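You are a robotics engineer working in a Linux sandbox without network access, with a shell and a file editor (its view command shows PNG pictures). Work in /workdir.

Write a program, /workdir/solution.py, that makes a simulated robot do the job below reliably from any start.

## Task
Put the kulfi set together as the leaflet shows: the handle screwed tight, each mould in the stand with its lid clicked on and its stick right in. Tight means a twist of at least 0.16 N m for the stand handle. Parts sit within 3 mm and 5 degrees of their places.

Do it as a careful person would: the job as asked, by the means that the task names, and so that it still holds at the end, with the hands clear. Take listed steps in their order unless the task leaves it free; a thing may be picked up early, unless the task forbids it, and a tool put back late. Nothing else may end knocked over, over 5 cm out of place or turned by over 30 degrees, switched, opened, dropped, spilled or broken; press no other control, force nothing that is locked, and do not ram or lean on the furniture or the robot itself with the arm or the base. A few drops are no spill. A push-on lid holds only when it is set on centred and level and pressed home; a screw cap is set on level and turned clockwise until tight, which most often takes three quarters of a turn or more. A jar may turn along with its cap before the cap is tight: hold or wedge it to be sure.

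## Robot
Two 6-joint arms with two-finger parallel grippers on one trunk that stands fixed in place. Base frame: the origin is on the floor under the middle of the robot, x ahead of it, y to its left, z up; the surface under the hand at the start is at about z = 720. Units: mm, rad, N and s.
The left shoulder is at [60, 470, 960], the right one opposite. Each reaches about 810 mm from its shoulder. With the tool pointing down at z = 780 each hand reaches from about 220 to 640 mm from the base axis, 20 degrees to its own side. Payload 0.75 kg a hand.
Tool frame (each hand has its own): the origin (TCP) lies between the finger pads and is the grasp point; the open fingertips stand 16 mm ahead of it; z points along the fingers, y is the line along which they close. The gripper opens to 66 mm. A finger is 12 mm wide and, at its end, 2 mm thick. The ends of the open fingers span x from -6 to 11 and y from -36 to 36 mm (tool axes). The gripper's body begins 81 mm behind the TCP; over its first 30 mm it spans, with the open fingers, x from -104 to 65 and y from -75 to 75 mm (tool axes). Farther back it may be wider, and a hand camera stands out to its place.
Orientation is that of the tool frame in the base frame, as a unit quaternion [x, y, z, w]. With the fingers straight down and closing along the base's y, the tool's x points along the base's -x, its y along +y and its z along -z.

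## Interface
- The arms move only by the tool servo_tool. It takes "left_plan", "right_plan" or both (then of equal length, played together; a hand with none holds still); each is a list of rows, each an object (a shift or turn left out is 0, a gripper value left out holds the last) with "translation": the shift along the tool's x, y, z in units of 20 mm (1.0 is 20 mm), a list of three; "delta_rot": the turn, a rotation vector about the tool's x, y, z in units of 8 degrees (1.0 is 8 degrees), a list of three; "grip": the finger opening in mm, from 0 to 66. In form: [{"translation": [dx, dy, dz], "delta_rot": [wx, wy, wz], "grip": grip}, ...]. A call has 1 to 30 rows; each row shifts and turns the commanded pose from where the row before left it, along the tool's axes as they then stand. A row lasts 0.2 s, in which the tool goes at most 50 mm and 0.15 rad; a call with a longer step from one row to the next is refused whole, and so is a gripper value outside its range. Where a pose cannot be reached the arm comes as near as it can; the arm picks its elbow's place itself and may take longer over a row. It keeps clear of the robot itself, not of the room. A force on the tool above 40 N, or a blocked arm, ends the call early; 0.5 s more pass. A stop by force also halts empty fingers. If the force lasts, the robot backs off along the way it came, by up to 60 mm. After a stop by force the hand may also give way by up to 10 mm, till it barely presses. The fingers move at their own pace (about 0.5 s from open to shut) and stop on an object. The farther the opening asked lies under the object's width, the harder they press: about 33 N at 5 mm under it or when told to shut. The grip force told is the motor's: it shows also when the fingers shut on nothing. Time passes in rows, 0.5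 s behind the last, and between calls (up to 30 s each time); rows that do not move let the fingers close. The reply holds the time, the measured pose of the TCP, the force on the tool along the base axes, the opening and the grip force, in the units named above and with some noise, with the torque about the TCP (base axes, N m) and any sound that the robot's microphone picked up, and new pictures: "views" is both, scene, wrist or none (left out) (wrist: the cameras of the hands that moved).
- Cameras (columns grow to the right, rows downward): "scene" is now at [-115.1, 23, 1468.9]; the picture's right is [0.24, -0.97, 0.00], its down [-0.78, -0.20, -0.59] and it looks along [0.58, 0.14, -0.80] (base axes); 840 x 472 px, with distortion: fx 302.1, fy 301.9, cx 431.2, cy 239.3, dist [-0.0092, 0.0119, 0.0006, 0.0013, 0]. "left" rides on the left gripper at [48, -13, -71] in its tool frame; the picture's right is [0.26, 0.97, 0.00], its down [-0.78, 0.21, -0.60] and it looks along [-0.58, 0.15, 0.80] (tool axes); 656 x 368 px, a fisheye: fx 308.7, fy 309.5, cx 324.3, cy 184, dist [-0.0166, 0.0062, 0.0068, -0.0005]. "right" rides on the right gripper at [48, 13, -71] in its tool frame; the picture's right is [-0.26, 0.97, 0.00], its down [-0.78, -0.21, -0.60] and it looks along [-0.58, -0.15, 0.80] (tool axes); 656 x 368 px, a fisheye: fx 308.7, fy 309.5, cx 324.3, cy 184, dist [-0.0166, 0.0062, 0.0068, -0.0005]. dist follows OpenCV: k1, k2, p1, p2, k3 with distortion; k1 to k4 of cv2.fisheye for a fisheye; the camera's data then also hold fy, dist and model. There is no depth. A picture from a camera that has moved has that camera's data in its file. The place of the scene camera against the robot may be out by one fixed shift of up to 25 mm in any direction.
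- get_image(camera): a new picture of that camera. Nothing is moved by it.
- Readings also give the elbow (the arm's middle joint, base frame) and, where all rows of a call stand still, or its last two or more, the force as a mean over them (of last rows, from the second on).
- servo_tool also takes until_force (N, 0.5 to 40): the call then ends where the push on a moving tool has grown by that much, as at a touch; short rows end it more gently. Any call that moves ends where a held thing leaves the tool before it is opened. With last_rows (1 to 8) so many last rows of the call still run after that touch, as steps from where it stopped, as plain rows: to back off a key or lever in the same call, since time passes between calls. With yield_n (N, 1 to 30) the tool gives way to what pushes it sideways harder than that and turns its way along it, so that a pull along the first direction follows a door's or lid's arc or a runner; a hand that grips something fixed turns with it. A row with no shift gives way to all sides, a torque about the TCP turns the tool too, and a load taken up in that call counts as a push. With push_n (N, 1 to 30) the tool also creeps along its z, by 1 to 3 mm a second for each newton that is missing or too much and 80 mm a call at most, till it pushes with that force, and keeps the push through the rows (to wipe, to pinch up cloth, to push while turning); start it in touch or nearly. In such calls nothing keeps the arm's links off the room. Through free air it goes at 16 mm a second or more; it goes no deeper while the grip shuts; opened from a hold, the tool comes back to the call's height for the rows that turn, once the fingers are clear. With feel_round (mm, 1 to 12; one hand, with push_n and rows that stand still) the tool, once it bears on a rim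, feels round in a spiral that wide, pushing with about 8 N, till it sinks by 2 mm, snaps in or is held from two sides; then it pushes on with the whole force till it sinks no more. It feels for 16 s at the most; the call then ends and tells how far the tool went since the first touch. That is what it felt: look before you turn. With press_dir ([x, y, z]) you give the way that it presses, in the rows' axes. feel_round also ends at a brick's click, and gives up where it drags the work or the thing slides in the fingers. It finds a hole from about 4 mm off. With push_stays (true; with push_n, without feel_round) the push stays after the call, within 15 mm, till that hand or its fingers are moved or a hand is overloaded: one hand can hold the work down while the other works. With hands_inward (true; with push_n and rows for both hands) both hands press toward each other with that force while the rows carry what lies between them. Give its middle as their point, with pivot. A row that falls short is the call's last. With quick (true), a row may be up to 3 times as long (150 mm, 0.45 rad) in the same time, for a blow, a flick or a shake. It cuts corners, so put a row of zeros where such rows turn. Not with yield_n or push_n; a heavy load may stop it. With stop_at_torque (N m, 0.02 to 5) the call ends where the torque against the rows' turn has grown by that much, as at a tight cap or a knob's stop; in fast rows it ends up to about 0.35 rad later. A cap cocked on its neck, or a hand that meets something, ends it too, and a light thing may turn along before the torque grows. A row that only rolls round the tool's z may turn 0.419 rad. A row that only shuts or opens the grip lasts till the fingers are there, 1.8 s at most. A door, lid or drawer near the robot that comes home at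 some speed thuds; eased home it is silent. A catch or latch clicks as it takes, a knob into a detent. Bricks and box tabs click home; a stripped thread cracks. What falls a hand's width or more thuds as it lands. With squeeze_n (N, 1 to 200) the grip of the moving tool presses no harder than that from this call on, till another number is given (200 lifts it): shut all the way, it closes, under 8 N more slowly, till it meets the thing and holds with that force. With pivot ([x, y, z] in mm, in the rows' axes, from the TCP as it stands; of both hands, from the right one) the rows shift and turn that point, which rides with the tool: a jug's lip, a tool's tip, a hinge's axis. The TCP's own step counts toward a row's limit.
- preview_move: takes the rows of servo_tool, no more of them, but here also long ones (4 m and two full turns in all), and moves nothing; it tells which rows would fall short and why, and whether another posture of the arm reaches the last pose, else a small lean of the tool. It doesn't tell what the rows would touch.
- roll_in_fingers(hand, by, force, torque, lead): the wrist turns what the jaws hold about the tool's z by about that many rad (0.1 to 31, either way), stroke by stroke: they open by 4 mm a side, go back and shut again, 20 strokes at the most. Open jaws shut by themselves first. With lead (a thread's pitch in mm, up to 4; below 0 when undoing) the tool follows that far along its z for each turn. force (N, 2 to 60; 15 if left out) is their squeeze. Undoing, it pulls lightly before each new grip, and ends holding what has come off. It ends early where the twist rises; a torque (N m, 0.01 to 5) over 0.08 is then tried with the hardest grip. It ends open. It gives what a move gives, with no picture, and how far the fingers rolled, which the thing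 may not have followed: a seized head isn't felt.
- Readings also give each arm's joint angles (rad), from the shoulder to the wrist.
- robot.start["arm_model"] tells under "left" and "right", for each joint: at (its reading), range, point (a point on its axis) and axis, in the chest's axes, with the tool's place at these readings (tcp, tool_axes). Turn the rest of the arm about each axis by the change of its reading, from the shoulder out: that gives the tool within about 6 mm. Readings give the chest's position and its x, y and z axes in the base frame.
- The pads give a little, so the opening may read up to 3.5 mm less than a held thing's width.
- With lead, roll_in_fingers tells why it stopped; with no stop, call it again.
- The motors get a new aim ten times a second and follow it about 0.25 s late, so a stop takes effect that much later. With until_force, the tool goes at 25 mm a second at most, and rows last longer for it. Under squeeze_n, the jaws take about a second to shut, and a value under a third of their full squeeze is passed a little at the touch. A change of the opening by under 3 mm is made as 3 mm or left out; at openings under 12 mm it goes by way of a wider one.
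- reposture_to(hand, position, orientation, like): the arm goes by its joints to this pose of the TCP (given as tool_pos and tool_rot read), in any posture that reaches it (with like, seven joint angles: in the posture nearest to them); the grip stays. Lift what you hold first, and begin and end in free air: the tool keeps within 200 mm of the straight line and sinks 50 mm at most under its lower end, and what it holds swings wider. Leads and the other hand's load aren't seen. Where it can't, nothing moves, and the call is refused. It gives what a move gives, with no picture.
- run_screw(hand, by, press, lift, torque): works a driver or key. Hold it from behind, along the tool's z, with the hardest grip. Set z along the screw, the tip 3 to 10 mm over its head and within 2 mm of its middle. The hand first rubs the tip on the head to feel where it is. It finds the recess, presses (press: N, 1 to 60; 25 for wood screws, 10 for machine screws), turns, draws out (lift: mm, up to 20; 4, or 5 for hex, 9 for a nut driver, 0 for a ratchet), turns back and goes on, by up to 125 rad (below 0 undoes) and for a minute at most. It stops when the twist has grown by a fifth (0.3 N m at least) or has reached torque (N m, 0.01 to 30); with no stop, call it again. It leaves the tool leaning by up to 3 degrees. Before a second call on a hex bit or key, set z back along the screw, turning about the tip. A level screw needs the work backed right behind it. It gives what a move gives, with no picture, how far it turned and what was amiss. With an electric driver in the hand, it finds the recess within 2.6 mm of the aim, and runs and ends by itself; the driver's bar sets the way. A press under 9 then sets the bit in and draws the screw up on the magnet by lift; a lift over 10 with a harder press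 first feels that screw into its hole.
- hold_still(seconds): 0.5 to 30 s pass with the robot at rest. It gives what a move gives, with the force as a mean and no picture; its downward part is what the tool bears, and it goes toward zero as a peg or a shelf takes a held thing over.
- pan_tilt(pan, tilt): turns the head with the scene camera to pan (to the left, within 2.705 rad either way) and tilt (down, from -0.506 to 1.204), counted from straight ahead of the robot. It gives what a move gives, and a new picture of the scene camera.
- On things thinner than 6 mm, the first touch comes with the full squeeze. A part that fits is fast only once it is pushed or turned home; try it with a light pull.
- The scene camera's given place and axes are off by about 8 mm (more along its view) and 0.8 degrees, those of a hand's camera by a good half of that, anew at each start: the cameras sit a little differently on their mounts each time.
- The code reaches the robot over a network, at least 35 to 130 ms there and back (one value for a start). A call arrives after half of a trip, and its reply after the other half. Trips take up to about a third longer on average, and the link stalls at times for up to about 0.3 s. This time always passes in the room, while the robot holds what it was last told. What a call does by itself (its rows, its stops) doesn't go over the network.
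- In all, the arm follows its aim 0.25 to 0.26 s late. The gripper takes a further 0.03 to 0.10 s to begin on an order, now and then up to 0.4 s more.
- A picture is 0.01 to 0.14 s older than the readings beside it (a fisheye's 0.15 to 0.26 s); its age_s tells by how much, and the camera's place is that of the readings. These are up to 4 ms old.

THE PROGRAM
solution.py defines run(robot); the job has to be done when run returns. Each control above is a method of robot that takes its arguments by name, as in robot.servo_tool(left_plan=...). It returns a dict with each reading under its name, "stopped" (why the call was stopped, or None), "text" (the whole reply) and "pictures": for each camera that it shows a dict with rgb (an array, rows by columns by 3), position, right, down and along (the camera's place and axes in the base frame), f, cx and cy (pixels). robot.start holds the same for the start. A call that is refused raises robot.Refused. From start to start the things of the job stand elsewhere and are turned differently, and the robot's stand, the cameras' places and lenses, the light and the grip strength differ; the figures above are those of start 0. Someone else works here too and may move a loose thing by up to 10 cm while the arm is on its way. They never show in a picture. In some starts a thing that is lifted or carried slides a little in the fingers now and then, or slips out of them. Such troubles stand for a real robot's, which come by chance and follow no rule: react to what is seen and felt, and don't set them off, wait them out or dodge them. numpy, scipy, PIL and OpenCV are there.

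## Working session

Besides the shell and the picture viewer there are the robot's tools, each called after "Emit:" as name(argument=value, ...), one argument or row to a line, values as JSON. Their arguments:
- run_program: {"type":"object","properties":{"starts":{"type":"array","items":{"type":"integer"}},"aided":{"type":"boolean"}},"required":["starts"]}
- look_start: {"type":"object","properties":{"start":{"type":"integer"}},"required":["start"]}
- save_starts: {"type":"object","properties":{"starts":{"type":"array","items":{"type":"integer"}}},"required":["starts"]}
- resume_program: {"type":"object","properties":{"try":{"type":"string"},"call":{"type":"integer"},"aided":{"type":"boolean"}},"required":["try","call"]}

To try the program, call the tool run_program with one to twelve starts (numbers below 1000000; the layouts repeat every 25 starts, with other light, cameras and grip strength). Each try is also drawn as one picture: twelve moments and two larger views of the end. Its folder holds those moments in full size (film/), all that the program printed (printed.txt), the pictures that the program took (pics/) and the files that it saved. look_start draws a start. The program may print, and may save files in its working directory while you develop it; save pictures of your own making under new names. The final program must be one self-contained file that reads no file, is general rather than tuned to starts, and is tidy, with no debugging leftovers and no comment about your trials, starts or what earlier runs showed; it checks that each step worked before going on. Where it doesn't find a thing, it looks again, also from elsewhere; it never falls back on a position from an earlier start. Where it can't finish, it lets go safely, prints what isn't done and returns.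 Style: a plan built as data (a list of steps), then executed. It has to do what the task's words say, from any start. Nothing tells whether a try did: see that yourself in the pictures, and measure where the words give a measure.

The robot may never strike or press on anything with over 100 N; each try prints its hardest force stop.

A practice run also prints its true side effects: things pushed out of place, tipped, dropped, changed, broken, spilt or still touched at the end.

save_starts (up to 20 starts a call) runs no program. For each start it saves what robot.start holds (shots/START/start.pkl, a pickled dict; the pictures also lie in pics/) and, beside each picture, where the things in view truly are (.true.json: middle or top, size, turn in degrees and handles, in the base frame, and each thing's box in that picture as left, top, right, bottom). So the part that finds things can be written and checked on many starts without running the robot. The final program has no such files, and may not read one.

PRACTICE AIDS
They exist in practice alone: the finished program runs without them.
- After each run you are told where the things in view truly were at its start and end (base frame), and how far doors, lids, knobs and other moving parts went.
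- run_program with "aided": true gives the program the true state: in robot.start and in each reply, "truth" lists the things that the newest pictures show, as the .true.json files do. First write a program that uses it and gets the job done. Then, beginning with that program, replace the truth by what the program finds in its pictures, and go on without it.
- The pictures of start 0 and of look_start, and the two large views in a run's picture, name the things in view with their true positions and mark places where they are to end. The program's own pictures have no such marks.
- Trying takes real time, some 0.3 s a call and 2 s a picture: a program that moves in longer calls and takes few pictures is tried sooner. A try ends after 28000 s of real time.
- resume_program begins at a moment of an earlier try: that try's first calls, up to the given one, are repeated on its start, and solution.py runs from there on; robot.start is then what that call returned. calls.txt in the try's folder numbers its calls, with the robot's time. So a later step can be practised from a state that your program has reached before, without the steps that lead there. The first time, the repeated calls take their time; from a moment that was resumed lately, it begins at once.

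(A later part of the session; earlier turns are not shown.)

```bash
cd /workdir && cat src/room.py src/moves.py
```

```text
from arm import *  #dev
from scipy.sparse.csgraph import dijkstra  #dev
# ---------------------------------------------------------------- things, and free ways between them

PAD_MIDDLE, PAD_END = np.array([0.5, 0.0, 4.0]), np.array([1.5, 0.0, 13.0])


class Kind:
    """What all things of one sort have in common.

    They are held with the pad point (tool axes) at grip_height, where they are grip_width wide;
    support is the share of their edges that a picture has to show.
    """

    def __init__(self, name, count, shape, looks, grip_height=0.0, grip_width=0.0, pad=PAD_MIDDLE, support=None):
        self.name, self.count, self.shape, self.looks, self.support = name, count, shape, looks, support
        self.grip_height, self.grip_width, self.pad = grip_height, grip_width, pad
        rings = [np.array([x, y, z]) + r * spokes(int(4 + 0.7 * r)) for x, y, r0, z0, r1, z1, _ in shape.cones
                 for r, z in np.linspace((r0, z0), (r1, z1), int(2 + (z1 - z0) / 12))]
        points = np.vstack([shape.edges[:, :3]] + rings)
        self.cloud = points[np.unique(np.round(points / 5), axis=0, return_index=True)[1]]
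        self.radius, self.height = np.hypot(points[:, 0], points[:, 1]).max(), points[:, 2].max()


STAND = Kind("stand", 1, stand_shape(), STAND_LOOKS, 62.0, 6.0, PAD_END, 0.4)
HANDLE = Kind("handle", 1, handle_shape(), HANDLE_LOOKS, 117.0, 27.4, PAD_MIDDLE, 0.32)
MOULD = Kind("mould", 4, mould_shape(), MOULD_LOOKS, 82.0, 42.0, PAD_MIDDLE, 0.29)
LID = Kind("lid", 4, lid_shape(), LID_LOOKS, 20.5, 16.8, PAD_END, 0.35)
STICK = Kind("stick", 4, stick_shape(), STICK_LOOKS, 100.0, 12.8, PAD_MIDDLE, 0.38)
BLOCK = Kind("stick block", 1, block_shape(), BLOCK_LOOKS, 30.0)
LEAFLET = Kind("leaflet", 1, leaflet_shape(), LEAFLET_LOOKS)
KINDS = (STAND, HANDLE, MOULD, LID, STICK, BLOCK, LEAFLET)
HANDLE_BY_SHAFT = Kind("handle", 1, HANDLE.shape, HANDLE_LOOKS, 45.0, 10.0, PAD_MIDDLE, HANDLE.support)


class Thing:
    """A thing that has yet to be found, or is at the place of its frame."""

    def __init__(self, world, kind):
        self.kind, self.frame = kind, Frame(world, world.table, np.eye(4), FIXED)
        self.found, self.seen = False, False

    @property
    def at(self):
        return self.frame.at

    def rides_on(self, frame):
        above = self.frame
        while above is not None and above is not frame:
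            above = getattr(above, "parent", None)
        return above is frame

    @contextmanager
    def handled_lying(self):
        """For this while a handle is gripped by its shaft, which lies nearer to where it stood than its knob."""
        kind = self.kind
        self.kind = HANDLE_BY_SHAFT if kind is HANDLE else kind
        try:
            yield
        finally:
            self.kind = kind


FINGER = finger_solids(0.0).hulls[:2]
BODY = gripper_body()
BODY_CORNERS = np.vstack([box(*spans) for spans in GRIPPER_BOXES])
BODY_EDGES = np.vstack([box(*[np.linspace(*span, 9) if i == k else span for i, span in enumerate(spans)])
                        for spans in GRIPPER_BOXES for k in range(3)])
PLATFORM_FRONT, PLATFORM_TOP = 180.0, 838.0
PLATFORM = Shape()
PLATFORM.hull(box((-400, PLATFORM_FRONT), (-700, 700), (0, PLATFORM_TOP)))


def platform_gap(points):
    """The distance to the platform that the arms stand on."""
    return np.maximum(points[:, 0] - PLATFORM_FRONT, points[:, 2] - PLATFORM_TOP).min()


def arm_cloud(hand, q, width):
    """Balls (centre and radius) that cover an arm with room to spare."""
    T, joints, _ = chain(hand, q)
    fingers = [(0, side * (width / 2 + out), z) for side in (1, -1) for out, z in ((0, 10), (8, -15), (16, -45))]
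    hand_points = apply(T, np.vstack([BODY_CORNERS, fingers]))
    links = np.vstack([np.linspace(joints[2], joints[3], 8), np.linspace(joints[3], apply(T, (0, 0, -110)), 3)])
    return np.vstack([np.insert(hand_points, 3, 35.0, axis=1), np.insert(links, 3, 75.0, axis=1)])


class Space:
    """What an arm has to keep clear of: a floor, some things and further balls."""

    def __init__(self, things, balls=(), floor=TABLE_Z):
        self.floor = floor
        self.balls = np.vstack([np.insert(apply(t.at, t.kind.cloud), 3, 0.0, axis=1) for t in things]
                               + list(balls) + [np.zeros((1, 4))])

    def clearance(self, arm, q, width, load=None):
        """The least distance to the arm, its fingers at that opening and a load (kind, pose in the tool)."""
        T, joints, _ = chain(arm.hand, q)
        body, tips = apply(T, BODY_EDGES), box([2], (-width / 2, width / 2), [17])
        off, forearm = self.balls[:, :3] - joints[2], unit(joints[3] - joints[2])
        off -= np.outer(np.clip(off @ forearm, 0, FOREARM), forearm)
        gaps = [(np.linalg.norm(off, axis=1) - self.balls[:, 3]).min() - 40,
                body[:, 2].min() - self.floor, apply(T, tips)[:, 2].min() - self.floor + 6,
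                platform_gap(apply(T, tips)) - 10]
        if platform_gap(body) < 50:
            as_read = forward(arm.hand, arm.tool.motor_joints(q))
            gaps += [platform_gap(body) + 8, platform_gap(apply(as_read, BODY_EDGES))]
        points = (self.balls[:, :3] - T[:3, 3]) @ T[:3, :3]
        near = np.linalg.norm(points - (0, 0, -60), axis=1) - self.balls[:, 3] < 220
        if near.any():
            points, radii = points[near], self.balls[near, 3]
            folded = np.column_stack([points[:, 0], np.abs(points[:, 1]) - width / 2, points[:, 2]])
            for hulls, at in ((BODY.hulls, points), (FINGER, folded)):
                gaps += [((at @ planes[:, :3].T + planes[:, 3]).max(1) - radii).min() for planes in hulls]
            if load:
                x, y, z = apply(inv(load[1]), points).T
                gaps.append((np.max([np.hypot(x, y) - load[0].radius, -z, z - load[0].height], axis=0) - radii).min())
        if load:
            carried_points = apply(T @ load[1], load[0].cloud)
            gaps += [carried_points[:, 2].min() - self.floor, platform_gap(carried_points)]
        return min(gaps)

    def least(self, arm, poses, width, load=None, enough=0.0):
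        """The least clearance over tool poses; -inf if one is out of reach."""
        joints = [inverse(arm.hand, T, EASY_REACH) for T in poses]
        gap = np.inf if all(q is not None for q in joints) else -np.inf
        for q in joints:
            if gap > enough:
                gap = min(gap, self.clearance(arm, q, width, load))
        return gap


JOINT_TRAVEL = np.array([550.0, 550.0, 400.0, 200.0, 250.0, 200.0])


def joint_travel(a, b):
    return np.linalg.norm((b - a) * JOINT_TRAVEL)


def joint_steps(a, b, length):
    return np.linspace(a, b, 2 + int(joint_travel(a, b) / length))[1:]


def route(space, arm, start, goal, width, load, distance=18.0):
    """Corners of a short way in joint space that keeps its distance from everything, but for its ends."""
    def clearance(q):
        return space.clearance(arm, q, width, load)

    def clear(q):
        slack = [gap - 1 + distance / 120 * max(0.0, joint_travel(end, q) - 25) for end, gap in ends]
        return clearance(q) >= min(distance, *slack)

    ends = [(q, clearance(q)) for q in (start, goal)]
    detours = [shifted(forward(arm.hand, q), up * UP + rot_z(q[0]) @ (-back, aside, 0)) for q in (start, goal)
               for up in (0, 45, 100, 170) for back in (0, 50, 130, 220) for aside in (0, -90, 90)]
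    nodes = [start, goal] + [q for q in (inverse(arm.hand, T, EASY_REACH) for T in detours) if q is not None]
    spots = np.array(nodes) * JOINT_TRAVEL
    cost, checked = np.linalg.norm(spots[:, None] - spots, axis=2) + 30, set()
    for i in range(2, len(nodes)):
        if not clear(nodes[i]):
            cost[i] = cost[:, i] = 0
    while True:
        lengths, before = dijkstra(cost, indices=1, return_predecessors=True)
        if not np.isfinite(lengths[0]):
            if distance > 8:
                return route(space, arm, start, goal, width, load, 8.0)
            raise NoWay("the %s arm finds no free way" % arm.hand)
        way = [0]
        while way[-1] != 1:
            way.append(before[way[-1]])
        for i, j in zip(way, way[1:]):
            if (i, j) not in checked and not all(map(clear, joint_steps(nodes[i], nodes[j], 12.0))):
                cost[i, j] = cost[j, i] = 0
                break
            checked.add((i, j))
        else:
            return [nodes[i] for i in way]
from eyes import *  #dev
# ---------------------------------------------------------------- choosing poses, picking up and setting down

LEANS = np.radians([-12, 0, 12, 24, 35, 45, 53, 60, 66, 72, 81, 90])
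TURNS = np.radians([0, -15, 15, -30, 30, -45, 45, -60, 60, -80, 80, -100, 100, -125, 125, -150, 150])
LYING_LEANS = np.radians([*range(-135, -30, 15), *range(45, 150, 15)])
FINGER_ROOM, EMPTY = 20.0, 3.5
PARKED = {hand: pose((320, y, 1020), DOWN) for hand, y in zip(HANDS, (550, -550))}


def bearing(hand, point):
    return azimuth(point - SHOULDER[hand])


def span(arm, point):
    return np.linalg.norm((point - SHOULDER[arm.hand])[:2])


def nearest(arms, point):
    return min(arms, key=lambda arm: span(arm, point))


def grasp_pose(kind, T, heading, lean):
    """The tool pose that holds a thing of that kind at T; heading and lean count as if it were tipped upright."""
    R, point = align(UP, T[:3, 2]) @ hand_axes(heading, lean), apply(T, kind.grip_height * UP)
    pad = np.maximum(kind.pad, (TABLE_Z + 20.5 - point[2]) * UP) if lies(T) else kind.pad
    return pose(point - R @ pad, R)


def backed(T, distance):
    """A tool pose drawn back and up; a flat one also gets steeper, which keeps the wrist bent."""
    steeper = np.cross(UP, T[:3, 2]) * max(0.0, T[2, 2] + 0.7) / 60
    return nudge(T, distance * np.r_[unit(0.5 * UP - T[:3, 2]), steeper])


def upright_pose(held, foot, axes):
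    """The tool pose, turned least from axes, at which a thing held at that pose stands upright on foot."""
    R = align(axes @ held[:3, 2], UP) @ axes
    return pose(foot - R @ held[:3, 3], R)


def held_lean(thing):
    """The lean at which the tool holds a thing upright."""
    return np.arctan2(-thing.frame.T[0, 2], -thing.frame.T[2, 2])


def effort(hand, T, gap):
    """How much speaks against working at a tool pose with that clearance."""
    if gap < 4:
        return np.inf
    q = solve(hand, T)
    return (max(0.0, 16 - gap) ** 2 / 40 + max(0.0, wrist_reach(hand, T) - 540) / 40 + max(0.0, 0.5 - q[4]) * 4
            + 2 * (q[3] * np.sin(q[4])) ** 2 + 0.2 * q[3] ** 2 + 0.1 * q[5] ** 2)


def view_pose(arm, point, heading, lean, distance):
    R, mount = hand_axes(heading, lean), arm.camera.T
    return pose(point - R @ (mount[:3, 3] + distance * unit(mount[:3, 2] - 0.12 * mount[:3, 1])), R)


def take_along(arm, thing):
    """Let a thing ride in the shut fingers, which have centred it between them."""
    held = inv(arm.at) @ thing.at
    axis = unit(held[:3, 2] * (1, 0, 1))
    middle = apply(held, thing.kind.grip_height * UP) * (1, 0, 1)
    centred = pose(middle - thing.kind.grip_height * axis, align(held[:3, 2], axis) @ held[:3, :3])
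    thing.frame.reset(arm.tool, centred, IN_FINGERS, thing.kind.grip_height)
    arm.held = thing


def let_go(arm):
    arm.held = None
    arm.grip(arm.width + FINGER_ROOM + 1)
    arm.move(backed(arm.at, 60))


class Hands(Bench):
    def __init__(self, robot):
        super().__init__(robot)
        self.sight, self.spent_sights = -UP, []

    def try_elsewhere(self):
        """Shun the side from which a hand has last come or looked."""
        self.spent_sights.append(self.sight)

    def reluctance(self, arm, T):
        return 3.0 * sum((T @ arm.camera.T)[:3, 2] @ sight > 0.94 for sight in self.spent_sights)

    def travel(self, arm, target, width=None):
        """Go to a tool pose by a free way, and set empty fingers to that width there."""
        goal, self.sight = inverse(arm.hand, target), (target @ arm.camera.T)[:3, 2]
        if goal is None:
            raise NoWay("a place is out of the %s arm's reach" % arm.hand)
        if np.abs(target - arm.at).max() > 0.01:
            load = arm.held and (arm.held.kind, arm.held.frame.T)
            corners = route(self.space(arm), arm, arm.joints, goal, arm.width, load)
            pace = 35.0 if load else 55.0
            arm.track([q for a, b in zip(corners, corners[1:]) for q in [*joint_steps(a, b, pace), b]])
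        if width is not None and not arm.held and abs(width - arm.width) > 3:
            arm.grip(width)

    def park(self, arm):
        self.travel(arm, PARKED[arm.hand])

    def parked(self):
        return all(np.linalg.norm((arm.at - PARKED[arm.hand])[:3, 3]) < 45 for arm in self.arms)

    def park_both(self):
        with suppress(NoWay):
            self.park(self.arms[1])
        for arm in self.arms:
            self.park(arm)

    def go_to_work(self, arm, poses, width=None):
        """Travel to the first of some tool poses; the other arm is parked if it is in the way of any."""
        other = self.other(arm)
        space = Space([], [arm_cloud(other.hand, other.joints, other.width)])
        if min(space.clearance(arm, solve(arm.hand, T), OPEN) for T in poses) > 0:
            with suppress(NoWay):
                return self.travel(arm, poses[0], width)
        try:
            self.park(other)
            self.travel(arm, poses[0], width)
        except NoWay:
            self.park_both()
            self.travel(arm, poses[0], width)

    def watch(self, arm, point, busy=(), besides=()):
        """Bring an arm's camera to where it sees a point well, clear of the other arm's busy poses."""
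        worker = self.other(arm)
        space = self.space(arm, balls=[arm_cloud(worker.hand, solve(worker.hand, T), OPEN) for T in busy])
        marks = np.vstack([point + 20 * spokes(8), point + np.outer((0, 5, 10, 20), UP)])
        solids = [(PLATFORM, pose(25 * UP))] + [(t.kind.shape, t.at) for t in self.things if t not in besides]
        solids += [(shape, busy[-1] if busy else worker.at) for shape in (BODY, finger_solids(30))]
        choices = []
        for T in [arm.at] + [view_pose(arm, point, bearing(arm.hand, point) + turn, lean, distance)
                             for turn in TURNS[[0, 3, 4, 7, 8, 9, 10]] for lean in (-0.15, 0.1, 0.35, 0.6)
                             for distance in (180, 230, 290, 360, 440)]:
            eye, along = (T @ arm.camera.T)[:3, [3, 2]].T
            sight, distance = unit(point - eye), np.linalg.norm(point - eye)
            cost = effort(arm.hand, T, space.least(arm, [T], OPEN) - 12)
            if np.isfinite(cost) and sight @ along > 0.95 and distance < 450:
                blockers = [(shape, shifted(at, -eye), 0.0) for shape, at in solids + [(finger_solids(OPEN), T)]]
                hidden = hidden_by(blockers, marks - eye).mean()
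                head_on = 1 - (sight @ busy[-1][:3, 1]) ** 2 if busy else 0.0
                choices.append((0.3 * cost + 6 * hidden + distance / 120 + 1.2 * head_on ** 2 + self.reluctance(arm, T)
                                + 0.4 * (np.abs(T - arm.at).max() > 0.01), T))
        for _, T in sorted(choices, key=first)[:12]:
            with suppress(NoWay):
                return self.travel(arm, T, OPEN)
        raise NoWay("the %s camera finds no place to look from" % arm.hand)

    def inspect(self, thing, arm=None, places=2):
        """Go and look at a thing, from that many places if need be; tells whether it is there."""
        point = apply(thing.at, 0.6 * thing.kind.height * UP)
        arm = arm or nearest(self.free_arms, point)
        try:
            self.watch(arm, point, besides=[thing])
        except NoWay:
            self.park_both()
            self.watch(arm, point, besides=[thing])
        seen = bool(self.look(arm, thing)[0])
        if not seen and places > 1:
            self.try_elsewhere()
            seen = self.inspect(thing, arm, places - 1)
            self.spent_sights.pop()
        return seen

    def confirm(self, thing, *arms):
        """See a thing from where these hand cameras are, or else from elsewhere."""
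        if not any([self.look(arm, thing)[0] for arm in arms]) and not self.inspect(thing):
            raise self.lose(thing, "is not where it was left")
        print("  ", self.true(thing))  #dev

    def lose(self, thing, reason):
        """Forget where a thing is; returns the trouble to raise."""
        thing.found = thing.seen = self.stand.seen = False
        thing.frame.reset(self.world.table, pose(R=thing.at[:3, :3] if thing is self.stand else np.eye(3)), FIXED)
        for arm in self.arms:
            arm.held = None if arm.held is thing else arm.held
        return Trouble("the %s %s" % (thing.kind.name, reason))

    def best_heading(self, arm, space, kind, T, lean, rise):
        """The least effort, and its heading, to hold a thing at T and to come and go there."""
        best = (np.inf, 0.0)
        for heading in (azimuth(T[:3, 2] * np.copysign(1, lean)) if lies(T) else bearing(arm.hand, T[:3, 3])) + TURNS:
            grasp = grasp_pose(kind, T, heading, lean)
            if wrist_reach(arm.hand, grasp) < EASY_REACH and effort(arm.hand, grasp, np.inf) < best[0]:
                poses = [grasp, backed(grasp, 30), backed(grasp, 70), shifted(grasp, rise * UP)]
                gap = space.least(arm, poses, kind.grip_width + FINGER_ROOM)
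                best = min(best, (effort(arm.hand, grasp, gap) + self.reluctance(arm, grasp) / 2, heading))
        return best

    def pick(self, arm, thing, heading, lean, later=()):
        """Go to a thing, looking at it on the way, and shut the fingers on it."""
        kind = thing.kind

        def grasp():
            return grasp_pose(kind, thing.at, heading, lean)

        self.go_to_work(arm, [backed(grasp(), 70), grasp(), *later], min(OPEN, kind.grip_width + FINGER_ROOM))
        for distance in (28, 0):
            if not self.look(arm, thing)[0]:
                raise self.lose(thing, "is not where it was")
            arm.move(backed(grasp(), distance + 3 * (kind.pad is PAD_END or lies(thing.at))))
        self.look(arm, thing)
        arm.settle(kind.pad, apply(grasp(), kind.pad), 1.0, 1.2, 3)
        self.shut_on(arm, thing)

    def shut_on(self, arm, thing):
        arm.grip(0)
        if abs(arm.width - thing.kind.grip_width + 1.5) > 3.5:
            raise self.lose(thing, "did not come between the fingers")

    def find_in_fingers(self, arm):
        """See how the held thing sits in the fingers; tells whether that is still much as it was."""
        thing, before = arm.held, arm.held.frame.T
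        if arm.width < EMPTY:
            raise self.lose(thing, "is no longer in the fingers")
        pivot = pose(apply(before, thing.kind.grip_height * UP))
        self.doubt(thing, 0.5)
        for swing in (0.0, 0.5, -0.5, 1.0, -1.0, 1.5, -1.5):
            thing.frame.T = pivot @ pose(R=rot_y(swing)) @ inv(pivot) @ before
            if self.look(arm, thing)[0]:
                return thing.frame.T[:3, 2] @ before[:3, 2] > 0.96
        thing.frame.T = before
        return False

    def check_hold(self, arm):
        if not self.find_in_fingers(arm):
            raise Trouble("the %s has swung in the fingers" % arm.held.kind.name)
```

```bash
cd /workdir && cat src/survey.py src/dev.py src/exp19.py src/exp18.py; cat dry.py
```

```text
from moves import *  #dev
# ---------------------------------------------------------------- finding the things

HEAD_TILT = 0.9
HEAD_DOUBT = np.repeat([14.0, 0.012], 3)
HIDDEN_STRIP = np.array([70.0, 0.0, 0.0])
SEARCH_PLACES = [(210, 280), (330, 250), (560, 250), (210, 50), (480, 0), (330, 480), (560, 480), (680, 100)]


class Survey(Hands):
    def __init__(self, robot):
        super().__init__(robot)
        self.head = self.table_view = self.table_top = None
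        self.places = table_grid((300, 600), (-400, 400), 4)
        self.stand_views = dict.fromkeys(HANDS, 0)

    def beyond_table(self, points):
        """By how many pixels points lie outside the table top as the head camera sees it."""
        return (self.table_view.pixels(points) @ self.table_top[:, :2].T + self.table_top[:, 2]).max(1)

    def on_table(self, point, radius):
        return self.beyond_table(point + radius * spokes(12)).max() < 0

    def view_from_head(self):
        self.park_both()
        if self.head is None:
            self.read(self.robot.pan_tilt(pan=0.0, tilt=HEAD_TILT))
        picture = Picture(self.robot.get_image(camera="scene")["pictures"]["scene"])
        self.head = self.head or Frame(self.world, None, picture.given, HEAD_DOUBT)
        self.table_view = Overview(picture, self.head, self.places)
        self.table_top = self.table_view.table_top()
        grid = table_grid((150, 1000), (-800, 800), 4)
        self.places = grid[np.minimum(self.beyond_table(grid), self.beyond_table(grid + HIDDEN_STRIP)) < 15]
        return self.table_view

    def overviews(self):
        """Views of the table: from the head, then from the hands at one place after the other."""
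        yield self.view_from_head()
        for x, y in SEARCH_PLACES:
            for arm in self.free_arms:
                with suppress(NoWay):
                    self.watch(arm, np.array([x, y * np.sign(SHOULDER[arm.hand][1]), TABLE_Z]))
                    picture = Picture(self.robot.get_image(camera=arm.hand)["pictures"][arm.hand])
                    yield Overview(picture, arm.camera, self.places)

    def note(self, view, thing, T):
        """Take in that a view shows a thing at T."""
        T = shifted(T, -TABLE_Z * UP)
        if thing is self.stand:
            alike = [T @ pose(R=rot_z(k * np.pi / 2)) for k in range(4)]
            T = max(alike, key=lambda turned_on: turned_on[:3, 0] @ thing.frame.T[:3, 0])
        tilt = 0.03 if thing.kind is STICK else 1e-3
        turn = 0.07 if lies(T) else 0.04 if thing is self.stand else 1e-4
        thing.frame.reset(self.world.table, T, (300, 300, 0.05, tilt, tilt, turn), thing.kind.grip_height)
        X, J, cov = self.world.expect(view.camera, thing.frame)
        offset = thing.kind.grip_height * X[:3, 2]
        ray = unit(X[:3, 3] + offset)
        across = (np.eye(3) - np.outer(ray, ray)) @ carried(offset)[:3] / 3.0
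        self.world.learn(J, cov, np.zeros(6), across.T @ across)
        thing.found, thing.seen = True, not thing.kind.support

    def explained(self, view, kind, T):
        """Whether what looks like a thing of that kind at T is a part of one that is already known."""
        eye, point = view.camera.at[:3, 3], apply(T, [kind.grip_height * UP])
        parts = [t for t in self.things if t.kind.support and t is not self.stand]
        solids = [(t.kind.shape, shifted(t.at, -eye), 4.0) for t in parts]
        on_stand = self.stand.found and np.abs(apply(inv(self.stand.at), T[:3, 3])[:2]).max() < PLATE
        return bool(kind.support and (on_stand or hidden_by(solids, 1.3 * (point - eye))[0]))

    def calibrate(self):
        """Learn the errors of each arm and its camera by looking at the stand from several sides."""
        for arm in sorted(self.arms, key=lambda arm: span(arm, self.stand.at[:3, 3])):
            while self.stand_views[arm.hand] < 3:
                self.stand_views[arm.hand] += 1
                self.inspect(self.stand, arm)
                self.try_elsewhere()
                if min(self.stand_views.values()) == 3:
                    self.spent_sights.clear()

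    def adopt(self, view, thing, hits):
        """Take a thing to be at the best of the poses that nothing else explains and, seen from near, fit its edges."""
        for hit in list(hits):
            if not thing.found and not self.explained(view, thing.kind, hits[hit]):
                self.note(view, thing, hits.pop(hit))
                print("  spot", thing.kind.name, hit, self.true(thing))  #dev
                if view.camera is not self.head and not thing.seen:
                    thing.found = bool(self.recognise(view.picture, view.camera, thing, 0.04))

    def survey(self):
        """Look for all that is not seen yet, in one view after the other, and make sure of each with a hand camera."""
        views = self.overviews()
        while (kinds := {thing.kind for thing in self.inventory if not thing.seen}) and (view := next(views, None)):
            hits = {kind: dict(enumerate(view.spot_all(kind.looks, self.places, kind.count + 4))) for kind in kinds}
            while True:
                for thing in sorted(self.missing, key=lambda thing: thing is self.handle):
                    self.adopt(view, thing, hits[thing.kind])
                unsure = next((thing for thing in self.things if not thing.seen), None)
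                if not unsure:
                    break
                with suppress(NoWay):
                    self.inspect(unsure)
                unsure.found = unsure.seen
                if self.stand.seen:
                    self.calibrate()
import pickle,time
np.set_printoptions(precision=2,suppress=True,linewidth=170)
TRUE_KINDS={'kulfi stand':STAND,'kulfi mould':MOULD,'kulfi stick':STICK,'mould lid':LID,'stand handle':HANDLE}
class Counted:
    def __init__(s,r,n=0): s.r=r; s.n=n; s.start=r.start; s.Refused=r.Refused; s.truth=r.start.get('truth'); s.t=0
    def __getattr__(s,k):
        if k.startswith('__') or k=='r': raise AttributeError(k)
        f=getattr(s.r,k)
        def g(**a):
            s.n+=1; r=f(**a); s.t=r.get('time',s.t)
            if r.get('pictures'): s.truth=r.get('truth'); pickle.dump(dict(n=s.n,truth=s.truth),_DUMP); s.pic=list(r['pictures'].values())[0]
            return r
        return g
    def __getstate__(s): return dict(n=s.n)
def _names(): return {id(v):k for k,v in globals().items() if (isinstance(v,type) and v.__module__==Counted.__module__) or isinstance(v,Kind)}
def checkpoint(L,name):
    N=_names()
    class P(pickle.Pickler):
        def persistent_id(s,o): return N.get(id(o))
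    if L.table_view: L.table_view.maps=None
    if name in ('s07','s09','s11','s16'): L.robot.get_image(camera='scene')
    P(open('%s_%d.ck'%(name,L.robot.n),'wb')).dump(L); print('  CHECKPOINT',name,'call',L.robot.n,'t',L.robot.t)
def restore(robot,path):
    class U(pickle.Unpickler):
        def persistent_load(s,k): return globals()[k]
    L=U(open(path,'rb')).load(); L.robot.__init__(robot,L.robot.n); return L
DEV={}
def dev_job(j): return j
def dev_read(s,r):
    x={k:v for k,v in r.items() if not k.startswith(('left','right','chest','head')) and k not in('stopped','text','time','truth','pictures')}
    if x: print('  EXTRA',s.robot.n,x)
def dev_move(A,d,rest):
    f=sys._getframe(2); pickle.dump(dict(d,n=A.robot.n,t=A.robot.t,q=A.tool.q,a=solve(A.hand,A.aim),rest=rest,by=f.f_code.co_name,free=f.f_locals.get('free'),held=A.held and A.held.kind.name,F=np.r_[A.force,A.moment],w=A.width),_DUMP)
def dev_picture(s,P,arm):
    DEV['im']=cv2.resize(P.rgb[...,::-1],None,fx=2,fy=2,interpolation=cv2.INTER_CUBIC); DEV['out']=[]
def dev_fit(s,P,t,f,good,T,cov,camera):
    back=inv(camera.at)
    bl=[(('finger',round(a.width)),back@a.at,1.0) for a in s.arms]+[('body',back@a.at,1.0) for a in s.arms if a.camera is not camera]+[(o.kind.name,back@o.at,0.3) for o in s.things if o is not t]
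    pickle.dump(dict(n=s.robot.n,hand=camera.parent.hand,kind=t.kind.name,id=s.inventory.index(t),T=T,cov=cov,bl=[(a,b.astype(np.float32),c) for a,b,c in bl],fit=f.T,good=good,held=isinstance(t.frame.parent,Tool),on=t.rides_on(s.stand.frame),cam=camera.at,seen=t.seen,sup=f.support,count=f.count,luck=f.luck,sur=f.surprise),_DUMP); _DUMP.flush()
    DEV['out'].append((t,good,'%s%s n%d s%.2f-%.2f x%.0f'%(t.kind.name,'' if good else '!!',f.count,f.support,f.luck,f.surprise)))
    uv=P.project(apply(f.T,f.line.points))
    for p,g in zip(uv,f.share.sum(1)>0.4): cv2.circle(DEV['im'],tuple(np.round(((p+0.5)*2-0.5)*16).astype(int)),10,((0,255,0) if good else (0,255,255)) if g else (0,0,255),-1,cv2.LINE_AA,4)
def dev_looked(s,arm,wanted):
    h=arm.hand if arm else 'scene'
    cv2.imwrite('o%04d_%s.jpg'%(s.robot.n,h),DEV['im'],[1,80])
    print('  look',s.robot.n,h,'; '.join(x for t,g,x in DEV['out'] if t in wanted or t.kind is STAND),'|',' '.join(x.replace(' ',',') for t,g,x in DEV['out'] if t not in wanted and t.kind is not STAND and not g))
def true(s,t):
    c=apply(t.at,t.kind.height/2*UP); L=[x for x in s.robot.truth or [] if TRUE_KINDS.get(x['name']) is t.kind]
    if not L: return None
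    x=min(L,key=lambda x:np.linalg.norm(np.array(x['centre'])-c)); return 'TRUE',x['centre'],x['yaw'],x['tilt'],x['foot_top_z'],'est',c.round(1).tolist(),round(float(np.degrees(np.arccos(min(1,t.at[2,2])))),1)
def state(s,A,tag):
    print(tag,'t',s.robot.t,'tcp',A.at[:3,3],'F',A.force,'M',A.moment,'w',A.width,'lag',(A.lag()*1e3).round(0))
def dev_release(s,arm): pass
for f in (dev_release,dev_read,dev_picture,dev_fit,dev_looked,true,state): setattr(Bench,f.__name__,f)
import builtins,sys,io
_LOG=open('log.txt','w'); _DUMP=open('fits.pkl','wb')
def print(*a,**k):
    builtins.print(*a,file=_LOG,**k); _LOG.flush()
_run=run
def run(robot):
    try: _run(robot)
    finally:
        L=open('log.txt').read().split('\n')
        builtins.print('\n'.join([l[:130] for l in L if l.startswith(('TROUBLE','Not done','The kulfi','NO SNAP'))][:7]))
_take=Carrier.take; _DONE=set()
def take(J,way):
    _take(J,way); k=way.thing.kind; arm=way.arm
    if k in TOPPLE and k not in _DONE and not lies(way.thing.at):
        _DONE.add(k); out=bearing(arm.hand,arm.at[:3,3])+(0,0.9,-0.9)[int(J.robot.start['left_tool_pos'][0]*10)%3]
        for tilt in (0.4,0.3,0.2):
            with suppress(NoWay):
                arm.move(nudge(arm.at,np.r_[(10 if k is STICK else -20)*UP-(70 if k is STICK else 15)*np.array([np.cos(out),np.sin(out),0]),tilt*np.array([-np.sin(out),np.cos(out),0])]),step=5.0); break
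        print('PROVOKED',k.name,J.robot.n); arm.grip(60); arm.move(backed(arm.at,40)); arm.grip(0)
        raise Trouble('dropped')
Carrier.take=take
_plan=make_plan
TOPPLE=(MOULD,STICK)
def make_plan(job): return [_plan(job)[i] for i in (0,3,7,11)]
_get_at=Job.get_at
Job.get_at=lambda J,things:_get_at(J,[t for t in things if lies(t.at)] or things)
_take=Carrier.take; _DONE=set()
def take(J,way):
    _take(J,way); k=way.thing.kind; arm=way.arm
    if k in TOPPLE and k not in _DONE and not lies(way.thing.at):
        _DONE.add(k); out=bearing(arm.hand,arm.at[:3,3])+(0,0.9,-0.9)[int(J.robot.start['left_tool_pos'][0]*10)%3]
        for tilt in (0.4,0.3,0.2):
            with suppress(NoWay):
                arm.move(nudge(arm.at,np.r_[-20*UP-15*np.array([np.cos(out),np.sin(out),0]),tilt*np.array([-np.sin(out),np.cos(out),0])]),step=5.0); break
        print('PROVOKED',k.name,J.robot.n); arm.grip(60); arm.move(backed(arm.at,40)); arm.grip(0)
        raise Trouble('dropped')
Carrier.take=take
_plan=make_plan
TOPPLE=(HANDLE,)
def make_plan(job): return _plan(job)[:2]
"""offline dry run of the planning with a perfect arm and no pictures"""
import sys,time,pickle,traceback,io,contextlib
import numpy as np
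import solution as S
from solution import *
from t14 import truth
class Fake:
    class Refused(Exception): pass
    def __init__(s,n):
        s.start=pickle.load(open(f'shots/{n}/start.pkl','rb')); s.start['truth']=list({(t['name'],tuple(t['centre'])):t for m in (n%25,n%25+25,n%25+50) for t in truth(m)}.values()); s.t=0
        s.aim={h:forward(h,read_joints(s.start,h)) for h in HANDS}; s.w=dict.fromkeys(HANDS,66.); s.q={h:solve(h,s.aim[h]) for h in HANDS}; s.rolls=0
    def reply(s,**k):
        r=dict(stopped=None,time=round(s.t,1)); r.update(k)
        for h in HANDS:
            T,P,_=chain(h,s.q[h]); r.update({h+'_tool_pos':T[:3,3],h+'_tool_rot':Rotation.from_matrix(T[:3,:3]).as_quat(),h+'_joint angles':np.insert(s.q[h]*MIRROR[h],2,0),h+'_elbow':P[2],h+'_gripper_width':s.w[h],h+'_force':[0,0,0],h+'_moment':[0,0,0.5*(s.rolls>=2)]})
        return r
    def reposture_to(s,hand,**k): s.aim[hand]=forward(hand,s.q[hand]); s.t+=1; return s.reply()
    def get_image(s,camera): return dict(pictures={camera:s.start['pictures'][camera]})
    def pan_tilt(s,**k): return s.reply()
    def servo_tool(s,**k):
        for h in HANDS:
            for r in k.get(h+'_plan',[]):
                w=np.radians(8)*np.array(r.get('delta_rot',[0,0,0.])); assert np.linalg.norm(w)<0.15 or (np.abs(w[:2]).max()<1e-6 and not any(r['translation'])),r
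                s.aim[h]=s.aim[h]@pose(20*np.array(r['translation']),rot(w)); g=gravity_torques(h,s.q[h]); a=solve(h,s.aim[h])-SAG_PER_LOAD*g; F=FRICTION+FRICTION_PER_LOAD*abs(g); s.q[h]=np.clip(s.q[h],a-F,a+F); s.t+=0.2
                if 'grip' in r:
                    s.w[h]=r['grip']
                    if r['grip']==0:
                        p=forward(h,s.q[h])[:3,3]; t=min(s.J.things,key=lambda t:np.linalg.norm(apply(t.at,t.kind.grip_height*UP)-p)); s.w[h]=t.kind.grip_width-1
        s.t+=0.6
        if 'stop_at_torque' in k:
            s.rolls+=1
            if s.rolls>=2: s.J.handle.frame.T[2,3]=HUB_TOP; return s.reply(stopped='torque')
        return s.reply(heard='snap')
def look(s,arm,*w):
    s.robot.r.pics=getattr(s.robot.r,'pics',0)+1
    for t in w: t.seen=True
    return [True]*len(w)
def spot(s,look,places,count=8):
    out=[]
    for t in R.start['truth']:
        k={**TRUE_KINDS,'stick block':BLOCK,'leaflet':LEAFLET}.get(t['name'])
        if k and look is k.looks[0]:
            T=pose([*t['centre'][:2],720],rot_z(np.radians(t['yaw']+90*(k is LEAFLET))))@pose([-96*(k is LEAFLET),0,0])@look.rest; out.append((0.9,T))
    return out or [(0.9,pose([760,0,720]))]*(look is LEAFLET.looks[0])
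Overview.spot=spot; import builtins; S.print=print=builtins.print; run=S._run
Bench.look=look; Bench.dev_read=lambda s,r:None; S.checkpoint=lambda *a:None
init=Job.__init__
def init2(s,r): init(s,r); r.r.J=s
Job.__init__=init2
for n in map(int,sys.argv[1:]):
    R=Fake(n); t=time.time(); o=io.StringIO()
    with contextlib.redirect_stdout(o):
        try: run(R)
        except Exception as e: print('FAIL',repr(e)); print(''.join('FAIL '+l+'\n' for l in traceback.format_exc().split('\n')[-12:] if 'File' in l))
    print('==',n,'cpu %.0f robot %.0f pics %d'%(time.time()-t,R.t,getattr(R,'pics',0)))
    print(' | '.join(l.replace('CHOOSE ','').replace('lean ','').replace('pick ','').replace('put ','').replace('left','L').replace('right','R') for l in o.getvalue().split('\n') if l.startswith(('CHOOSE','STAND','FAIL','TROUBLE','Not done'))))
```

```bash
cd /workdir && grep -n -A3 "def lies" src/*.py; cat src/arm.py; ls runs | tail -8; grep -n -E "TROUBLE|PROVOKED|CHOOSE|FITTED" runs/044_start26/log.txt | head -40; df -h . | tail -1
```

```text
src/kin.py:97:def lies(T):
src/kin.py-98-    return T[2, 2] < 0.5
src/kin.py-99-
src/kin.py-100-
from spot import *  #dev
# ---------------------------------------------------------------- moving a soft arm exactly

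# The lead, in rad, that a joint's aim needs against friction, and for each N m of weight that the joint bears.
FRICTION = np.array([5.3, 3.8, 3.4, 1.8, 2.0, 5.2]) / 1000
FRICTION_PER_LOAD = np.array([0.0, 1.1, 1.4, 0.0, 0.0, 0.0]) / 1000
SAG_PER_LOAD = np.array([0.0, -2.8, -1.8, -22.0, -18.0, 0.0]) / 1000
STIFFNESS = np.array([75.0, 195.0, 205.0, 35.0, 75.0, 10.0]) * 1000
STILL = np.array([0.5, 0.6, 0.7, 0.8, 0.8, 2.0]) / 1000
ROW_UNITS, ROW_GRAIN = np.repeat([20.0, np.radians(8)], 3), 0.005
OPEN = 66.0


class Trouble(Exception):
    """A step did not go as it should."""


class NoWay(Trouble):
    """An arm cannot get to a pose; nothing has moved."""


def read_joints(reply, hand):
    """Joint angles, refined with the finer readings of the tool's and the elbow's places."""
    read = np.delete(reply[hand + "_joint angles"], 2) * MIRROR[hand]
    tool = pose(reply[hand + "_tool_pos"], Rotation.from_quat(reply[hand + "_tool_rot"]).as_matrix())
    T, points, axes = chain(hand, read)
    weight = np.repeat([10.0, 1250.0], 3)
    elbow = np.zeros((3, 6))
    elbow[:, :2] = np.cross(axes[:2], points[2] - points[0]).T
    A = np.vstack([jacobian(hand, read) * weight[:, None], 10 * elbow, 2500 * np.eye(6)])
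    b = np.r_[difference(tool, T) * weight, 10 * (reply[hand + "_elbow"] - points[2]), np.zeros(6)]
    return read + np.linalg.lstsq(A, b, rcond=None)[0]


def between(A, B, step=25.0, turn=0.1):
    """Evenly spaced poses from just after A to B."""
    d = difference(B, A)
    n = int(max(1, np.ceil(np.linalg.norm(d[:3]) / step), np.ceil(np.linalg.norm(d[3:]) / turn)))
    return [nudge(A, d * (i + 1) / n) for i in range(n)]


class Arm:
    """One arm. Each joint sticks until its aim leads it by more than its friction, so the aim gets that lead."""

    def __init__(self, robot, world, hand, on_reply):
        self.robot, self.hand, self.on_reply = robot, hand, on_reply
        self.tool = Tool(world, hand, read_joints(robot.start, hand))
        self.aim = forward(hand, self.tool.q)
        self.trim = np.zeros(6)
        mount = inv(self.aim) @ Picture(robot.start["pictures"][hand]).given
        self.camera = Frame(world, self.tool, mount, np.repeat([3.8, 0.006], 3))
        self.held, self.shut = None, False
        self.read(robot.start)

    @property
    def at(self):
        return self.tool.at

    @property
    def joints(self):
        return self.tool.true_joints(self.tool.q)

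    def read(self, reply):
        self.tool.moved_to(read_joints(reply, self.hand))
        self.width = reply[self.hand + "_gripper_width"]
        self.force, self.moment = np.array(reply[self.hand + "_force"]), np.array(reply[self.hand + "_moment"])  #dev

    def send(self, aims, rest=1, grip=None, turn=0.14, **options):
        """Play tool aims as rows; returns why the arm was stopped, or None."""
        rows = []
        dev = dict(hand=self.hand, q0=self.tool.q, a0=solve(self.hand, self.aim), aims=[solve(self.hand, T) for T in aims[-3:]])  #dev
        for target in aims:
            for T in between(self.aim, target, 45.0, turn):
                row = np.round(difference(inv(self.aim) @ T, np.eye(4)) / ROW_UNITS / ROW_GRAIN) * ROW_GRAIN
                rows.append({"translation": row[:3].tolist(), "delta_rot": row[3:].tolist()})
                T = self.aim @ nudge(np.eye(4), row * ROW_UNITS)
                self.aim = pose(T[:3, 3], rot(rotvec(T[:3, :3])))
        rows += [{"translation": [0.0, 0.0, 0.0]} for _ in range(rest)]
        if grip is not None:
            rows[0]["grip"] = float(np.clip(grip, 0, OPEN))
        for start in range(0, len(rows), 30):
            reply = self.robot.servo_tool(**{self.hand + "_plan": rows[start:start + 30]}, **options)
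            self.on_reply(reply)
            if reply["stopped"]:
                self.stay()
                return reply["stopped"]
        dev_move(self, dev, rest)  #dev
        return None

    def stay(self):
        """Make the pose that is read the arm's aim, so that the aim is known again."""
        self.aim = forward(self.hand, self.tool.q)
        with suppress(self.robot.Refused):
            self.on_reply(self.robot.reposture_to(
                hand=self.hand, position=self.aim[:3, 3].tolist(),
                orientation=Rotation.from_matrix(self.aim[:3, :3]).as_quat().tolist(),
                like=np.insert(self.tool.q * MIRROR[self.hand], 2, 0.0).tolist()))

    def sag(self, q):
        return self.trim + SAG_PER_LOAD * gravity_torques(self.hand, q)

    def friction(self, q):
        return FRICTION + FRICTION_PER_LOAD * np.abs(gravity_torques(self.hand, q))

    def lag(self):
        """How far the aim leads each joint, counted from the middle of the friction's band."""
        return solve(self.hand, self.aim) - self.tool.q - self.sag(self.tool.q)

    def learn_sag(self, way):
        """Correct the middle of the friction's band after a free move that ended with the joints going that way."""
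        lag, friction = self.lag(), self.friction(self.tool.q)
        pushed = np.where(way != 0, way, np.sign(lag) * (np.abs(lag) > friction))
        error = np.clip(np.abs(pushed) * (lag - pushed * friction), -0.02, 0.02)
        self.trim = np.clip(self.trim + 0.6 * error, -0.05, 0.05)

    def track(self, joints, free=True):
        """Follow true joint angles, one set a row."""
        last, way, aims = self.tool.q, np.zeros(6), []
        for q in map(self.tool.motor_joints, joints):
            moving = np.abs(q - last) > STILL
            turning = moving & (np.sign(q - last) != way)
            way = np.where(moving, np.sign(q - last), way)
            lead = self.sag(q) + way * self.friction(q)
            if turning[:3].any() and (not aims or np.abs(q - last).max() < 0.03):
                aims.append(forward(self.hand, last + lead))
            last = np.where(moving, q, last)
            aims.append(forward(self.hand, last + lead))
        stopped = self.send(aims, rest=2)
        if stopped:
            raise Trouble(stopped)
        if free and np.linalg.norm(forward(self.hand, joints[-1])[:3, 3] - self.at[:3, 3]) > 40:
            print("  short", forward(self.hand, joints[-1])[:3, 3], self.at[:3, 3], self.lag())  #dev
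            self.stay()
            raise Trouble("the %s arm fell short" % self.hand)
        if free:
            self.learn_sag(way * moving)

    def move(self, *targets, step=10.0, free=True):
        """In straight lines through true tool poses."""
        poses = [T for A, B in zip((self.at,) + targets, targets) for T in between(A, B, step)]
        joints = [inverse(self.hand, T) for T in poses]
        if any(q is None for q in joints):
            raise NoWay("a place is out of the %s arm's reach" % self.hand)
        self.track(joints, free)

    def creep(self, point, goal, free=True):
        """Shift the aim, without turning it, so that a point of the tool comes to goal."""
        before, lag, here = self.tool.q, self.lag(), apply(self.at, point)
        to_joints = np.linalg.inv(jacobian(self.hand, before))[:, :3]
        to_point = (carried(here - self.at[:3, 3]) @ jacobian(self.hand, self.tool.true_joints(before)))[:3]
        friction = np.maximum(self.friction(before), np.abs(lag))
        shift = wanted = goal - here
        for pitch in (2.0, 0.5, 0.15):
            shifts = shift + pitch * (np.indices((17, 17, 17)).reshape(3, -1).T - 8)
            lead = lag + shifts @ to_joints.T
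            miss = (lead - np.clip(lead, -friction, friction)) @ to_point.T - wanted
            cost = (miss ** 2) @ (1, 1, 0.3) + 0.003 * ((shifts - wanted) ** 2).sum(1)
            shift = shifts[np.argmin(cost)]
        stopped = self.send(between(self.aim, shifted(self.aim, shift), 5.0), rest=2)
        if stopped:
            raise Trouble(stopped)
        if free:
            moved = self.tool.q - before
            self.learn_sag(np.sign(moved) * (np.abs(moved) > 2 * STILL))

    def settle(self, point, goal, across=0.6, up=1.2, tries=5):
        for _ in range(tries):
            miss = goal - apply(self.at, point)
            print("    miss", miss.round(1))  #dev
            if np.hypot(miss[0], miss[1]) < across and abs(miss[2]) < up:
                break
            self.creep(point, goal)

    def give(self, force, point=0 * UP):
        """The lead that the joints need to bring a force to bear at a point of the tool."""
        return jacobian(self.hand, self.joints).T @ np.r_[force, np.cross(self.at[:3, :3] @ point, force)] / STIFFNESS

    def press(self, T, point, force):
        """Aim so that a point of the tool, held up at the tool pose T, pushes straight down with that force."""
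        q = self.tool.motor_joints(solve(self.hand, T))
        aim = forward(self.hand, q + self.sag(q) + self.give(-force * UP, point))
        return self.send(between(self.aim, aim, 4.0))

    def roll(self, angle, turn=0.4, **options):
        """Turn the last joint alone."""
        count = int(np.ceil(abs(angle) / turn))
        aims = [self.aim @ pose(R=rot_z(angle * (i + 1) / count)) for i in range(count)]
        return self.send(aims, turn=turn + 0.01, **options)

    def grip(self, width):
        self.shut = width == 0
        self.send([], grip=width)
042_start55
042_start59
043_start26
043_start31
043_start36
043_start58
044_start26
044_start36
29:CHOOSE mould left lean 12 pick 0.0 all 0.0
36:PROVOKED mould 38
37:TROUBLE 41 t 90.2 put mould 1 in the stand: dropped
56:CHOOSE mould left lean 60 pick 1.9 all 4.5
57:CHOOSE mould left lean 60 pick 1.9 all 4.5
74:CHOOSE mould left lean 12 pick 0.0 all 0.0
97:FITTED mould 2 [ 0.25 -0.19 -0.24] [ 0.01 -0.01] t 226.1
99:CHOOSE lid right lean 12 pick 0.0 all 0.0
126:FITTED lid 2 [ 0.34 -0.04  0.31] [0.01 0.01] t 283.4
128:CHOOSE stick right lean 12 pick 0.0 all 0.0
134:PROVOKED stick 168
136:TROUBLE 171 t 306.3 put stick 1 in: dropped
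149:CHOOSE stick right lean 90 pick 2.9 all 9.7
172:CHOOSE stick right lean 81 pick 2.8 all 7.4
174:FITTED lid 2 [ 0.16  0.31 -0.24] [-0. -0.] t 374.9
189:TROUBLE 234 t 409.5 put stick 1 in: the stick has swung in the fingers
206:TROUBLE 249 t 416.1 put stick 1 in: the stick has swung in the fingers
223:TROUBLE 264 t 422.8 put stick 1 in: the stick has swung in the fingers
240:TROUBLE 279 t 431.5 put stick 1 in: the stick has swung in the fingers
257:TROUBLE 294 t 440.2 put stick 1 in: the stick has swung in the fingers
274:TROUBLE 309 t 449.3 put stick 1 in: the stick has swung in the fingers
291:TROUBLE 324 t 458.0 put stick 1 in: the stick has swung in the fingers
308:TROUBLE 339 t 467.6 put stick 1 in: the stick has swung in the fingers
325:TROUBLE 354 t 476.9 put stick 1 in: the stick has swung in the fingers
/dev/vda        252G   24G   58G  30% /
```

```bash
cd /workdir && sed -n 149,206p runs/044_start26/log.txt | cut -c1-170
```

```text
CHOOSE stick right lean 90 pick 2.9 all 9.7
STAND [399.21  36.89] [-35.36 -35.36   0.  ] 15.0 []
STAND way lean 12 reach [514, 521]
  look 191 left stand n518 s0.67-0.03 x4 | 
  look 193 left stand n483 s0.67-0.03 x4 | 
  look 195 left stand n441 s0.68-0.03 x2 | 
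    miss [-0.7  1.5 -5.4]
    miss [-1.   1.  -0.9]
    miss [-0.4  0.4 -0.3]
    miss [ 0.  0. 15.]
    miss [-3.1  3.5 -3.7]
    miss [ 0.8 -0.7  2.5]
  look 202 left stand n409 s0.67-0.06 x0 | 
hanging z 13.9 tilt [ 2.6 -3.6] lag -0.003 t 360.5 tcp [398.97  37.64 809.72] F [-2.9  6.1 -8.7] M [-0.11 -0.09 -0.07] w 7.0 lag [ -4.  -2. -10.   1.   4.  -5.]
  look 204 left stand n413 s0.66-0.06 x0 | 
hanging z 13.1 tilt [-0.9  1. ] lag 0.000 t 363.1 tcp [362.35   1.66 808.99] F [  9.9 -12.6 -11. ] M [ 0.08  0.05 -0.04] w 7.0 lag [ -4. -16.  11.   2.  -5.  -5.]
  look 206 left stand n408 s0.67-0.06 x0 | 
hanging z -0.2 tilt [-0.1  0.1] lag -0.005 t 365.8 tcp [361.31   3.91 795.54] F [-10.8  17.9   8.1] M [ 0.01 -0.15  0.14] w 7.0 lag [ -1.  17. -15.  -3.  -9.  -1.]
    level [ 0.06 -0.04  0.44]
down t 365.8 tcp [361.31   3.91 795.54] F [-10.8  17.9   8.1] M [ 0.01 -0.15  0.14] w 7.0 lag [ -1.  17. -15.  -3.  -9.  -1.]
  look 209 left stand n502 s0.68-0.06 x3 | 
   ('TRUE', [364.0, 8.0, 754.0], -176.0, 0, [720.0, 788.0], 'est', [361.2, 3.5, 754.6], 0.0)
    released [ 0.11 -0.39 -0.46]
CHOOSE stick right lean 81 pick 2.8 all 7.4
  look 211 right stand n550 s0.62-0.02 x9; lid n137 s0.80-0.06 x1 | 
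FITTED lid 2 [ 0.16  0.31 -0.24] [-0. -0.] t 374.9
  look 214 right stick n61 s0.90-0.09 x2 | 
  look 216 right stick n57 s0.92-0.09 x0 | 
  look 218 right stick n56 s0.88-0.10 x1 | 
    miss [-0.5  1.2 -3.3]
    miss [-0.8  1.1 -1.8]
    miss [-0.9  0.9 -1.6]
  look 224 right stick n41 s0.93-0.15 x1 | 
  look 228 right stick!! n41 s0.45-0.12 x4; stick!! n42 s0.44-0.20 x1; stick!! n43 s0.43-0.20 x0 | 
  look 229 right stick!! n43 s0.13-0.14 x3; stick!! n41 s0.42-0.20 x12; stick!! n45 s0.41-0.19 x1 | 
  look 230 right stick!! n50 s0.28-0.13 x23; stick!! n49 s0.29-0.19 x17; stick!! n49 s0.33-0.20 x6 | 
  look 231 right stick!! n62 s0.05-0.14 x7; stick!! n56 s0.23-0.17 x17; stick!! n47 s0.36-0.20 x7 | 
  look 232 right stick!! n72 s0.11-0.12 x2; stick!! n60 s0.25-0.16 x9; stick!! n50 s0.30-0.18 x22 | 
  look 233 right stick!! n54 s0.02-0.16 x3; stick!! n55 s0.02-0.18 x3; stick!! n59 s0.29-0.16 x17 | 
  look 234 right stick!! n72 s0.19-0.13 x7; stick!! n73 s0.22-0.16 x4; stick!! n51 s0.27-0.19 x4 | 
TROUBLE 234 t 409.5 put stick 1 in: the stick has swung in the fingers
  CHECKPOINT s00 call 234 t 409.5
  look 235 right stick!! n41 s0.45-0.13 x4; stick!! n41 s0.45-0.20 x1; stick!! n41 s0.45-0.20 x0 | 
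  look 236 right stick!! n41 s0.24-0.16 x27; stick!! n44 s0.42-0.20 x11; stick!! n43 s0.41-0.20 x2 | 
  look 237 right stick!! n50 s0.29-0.14 x17; stick!! n48 s0.30-0.19 x15; stick!! n42 s0.37-0.21 x4 | 
  look 238 right stick!! n62 s0.05-0.16 x4; stick!! n50 s0.27-0.18 x25; stick!! n46 s0.39-0.19 x10 | 
  look 239 right stick!! n72 s0.10-0.13 x3; stick!! n63 s0.25-0.16 x6; stick!! n50 s0.24-0.18 x16 | 
  look 240 right stick!! n54 s0.02-0.17 x4; stick!! n39 s0.04-0.21 x6; stick!! n60 s0.33-0.16 x16 | 
  look 241 right stick!! n72 s0.20-0.13 x8; stick!! n73 s0.23-0.16 x4; stick!! n94 s0.21-0.14 x4 | 
  CHECKPOINT s03 call 241 t 409.5
  look 243 right stick!! n41 s0.43-0.13 x4; stick!! n43 s0.43-0.20 x1; stick!! n43 s0.44-0.20 x0 | 
  look 244 right stick!! n43 s0.34-0.16 x39; stick!! n42 s0.41-0.20 x14; stick!! n40 s0.38-0.21 x2 | 
  look 245 right stick!! n50 s0.28-0.15 x10; stick!! n48 s0.31-0.19 x17; stick!! n47 s0.34-0.20 x5 | 
  look 246 right stick!! n64 s0.16-0.16 x23; stick!! n63 s0.25-0.16 x20; stick!! n48 s0.43-0.19 x10 | 
  look 247 right stick!! n82 s0.19-0.13 x22; stick!! n68 s0.24-0.16 x6; stick!! n50 s0.29-0.18 x21 | 
  look 248 right stick!! n53 s0.02-0.17 x3; stick!! n56 s0.02-0.17 x5; stick!! n60 s0.32-0.16 x16 | 
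  look 249 right stick!! n72 s0.20-0.14 x3; stick!! n73 s0.19-0.16 x1; stick!! n53 s0.23-0.18 x3 | 
TROUBLE 249 t 416.1 put stick 1 in: the stick has swung in the fingers
```

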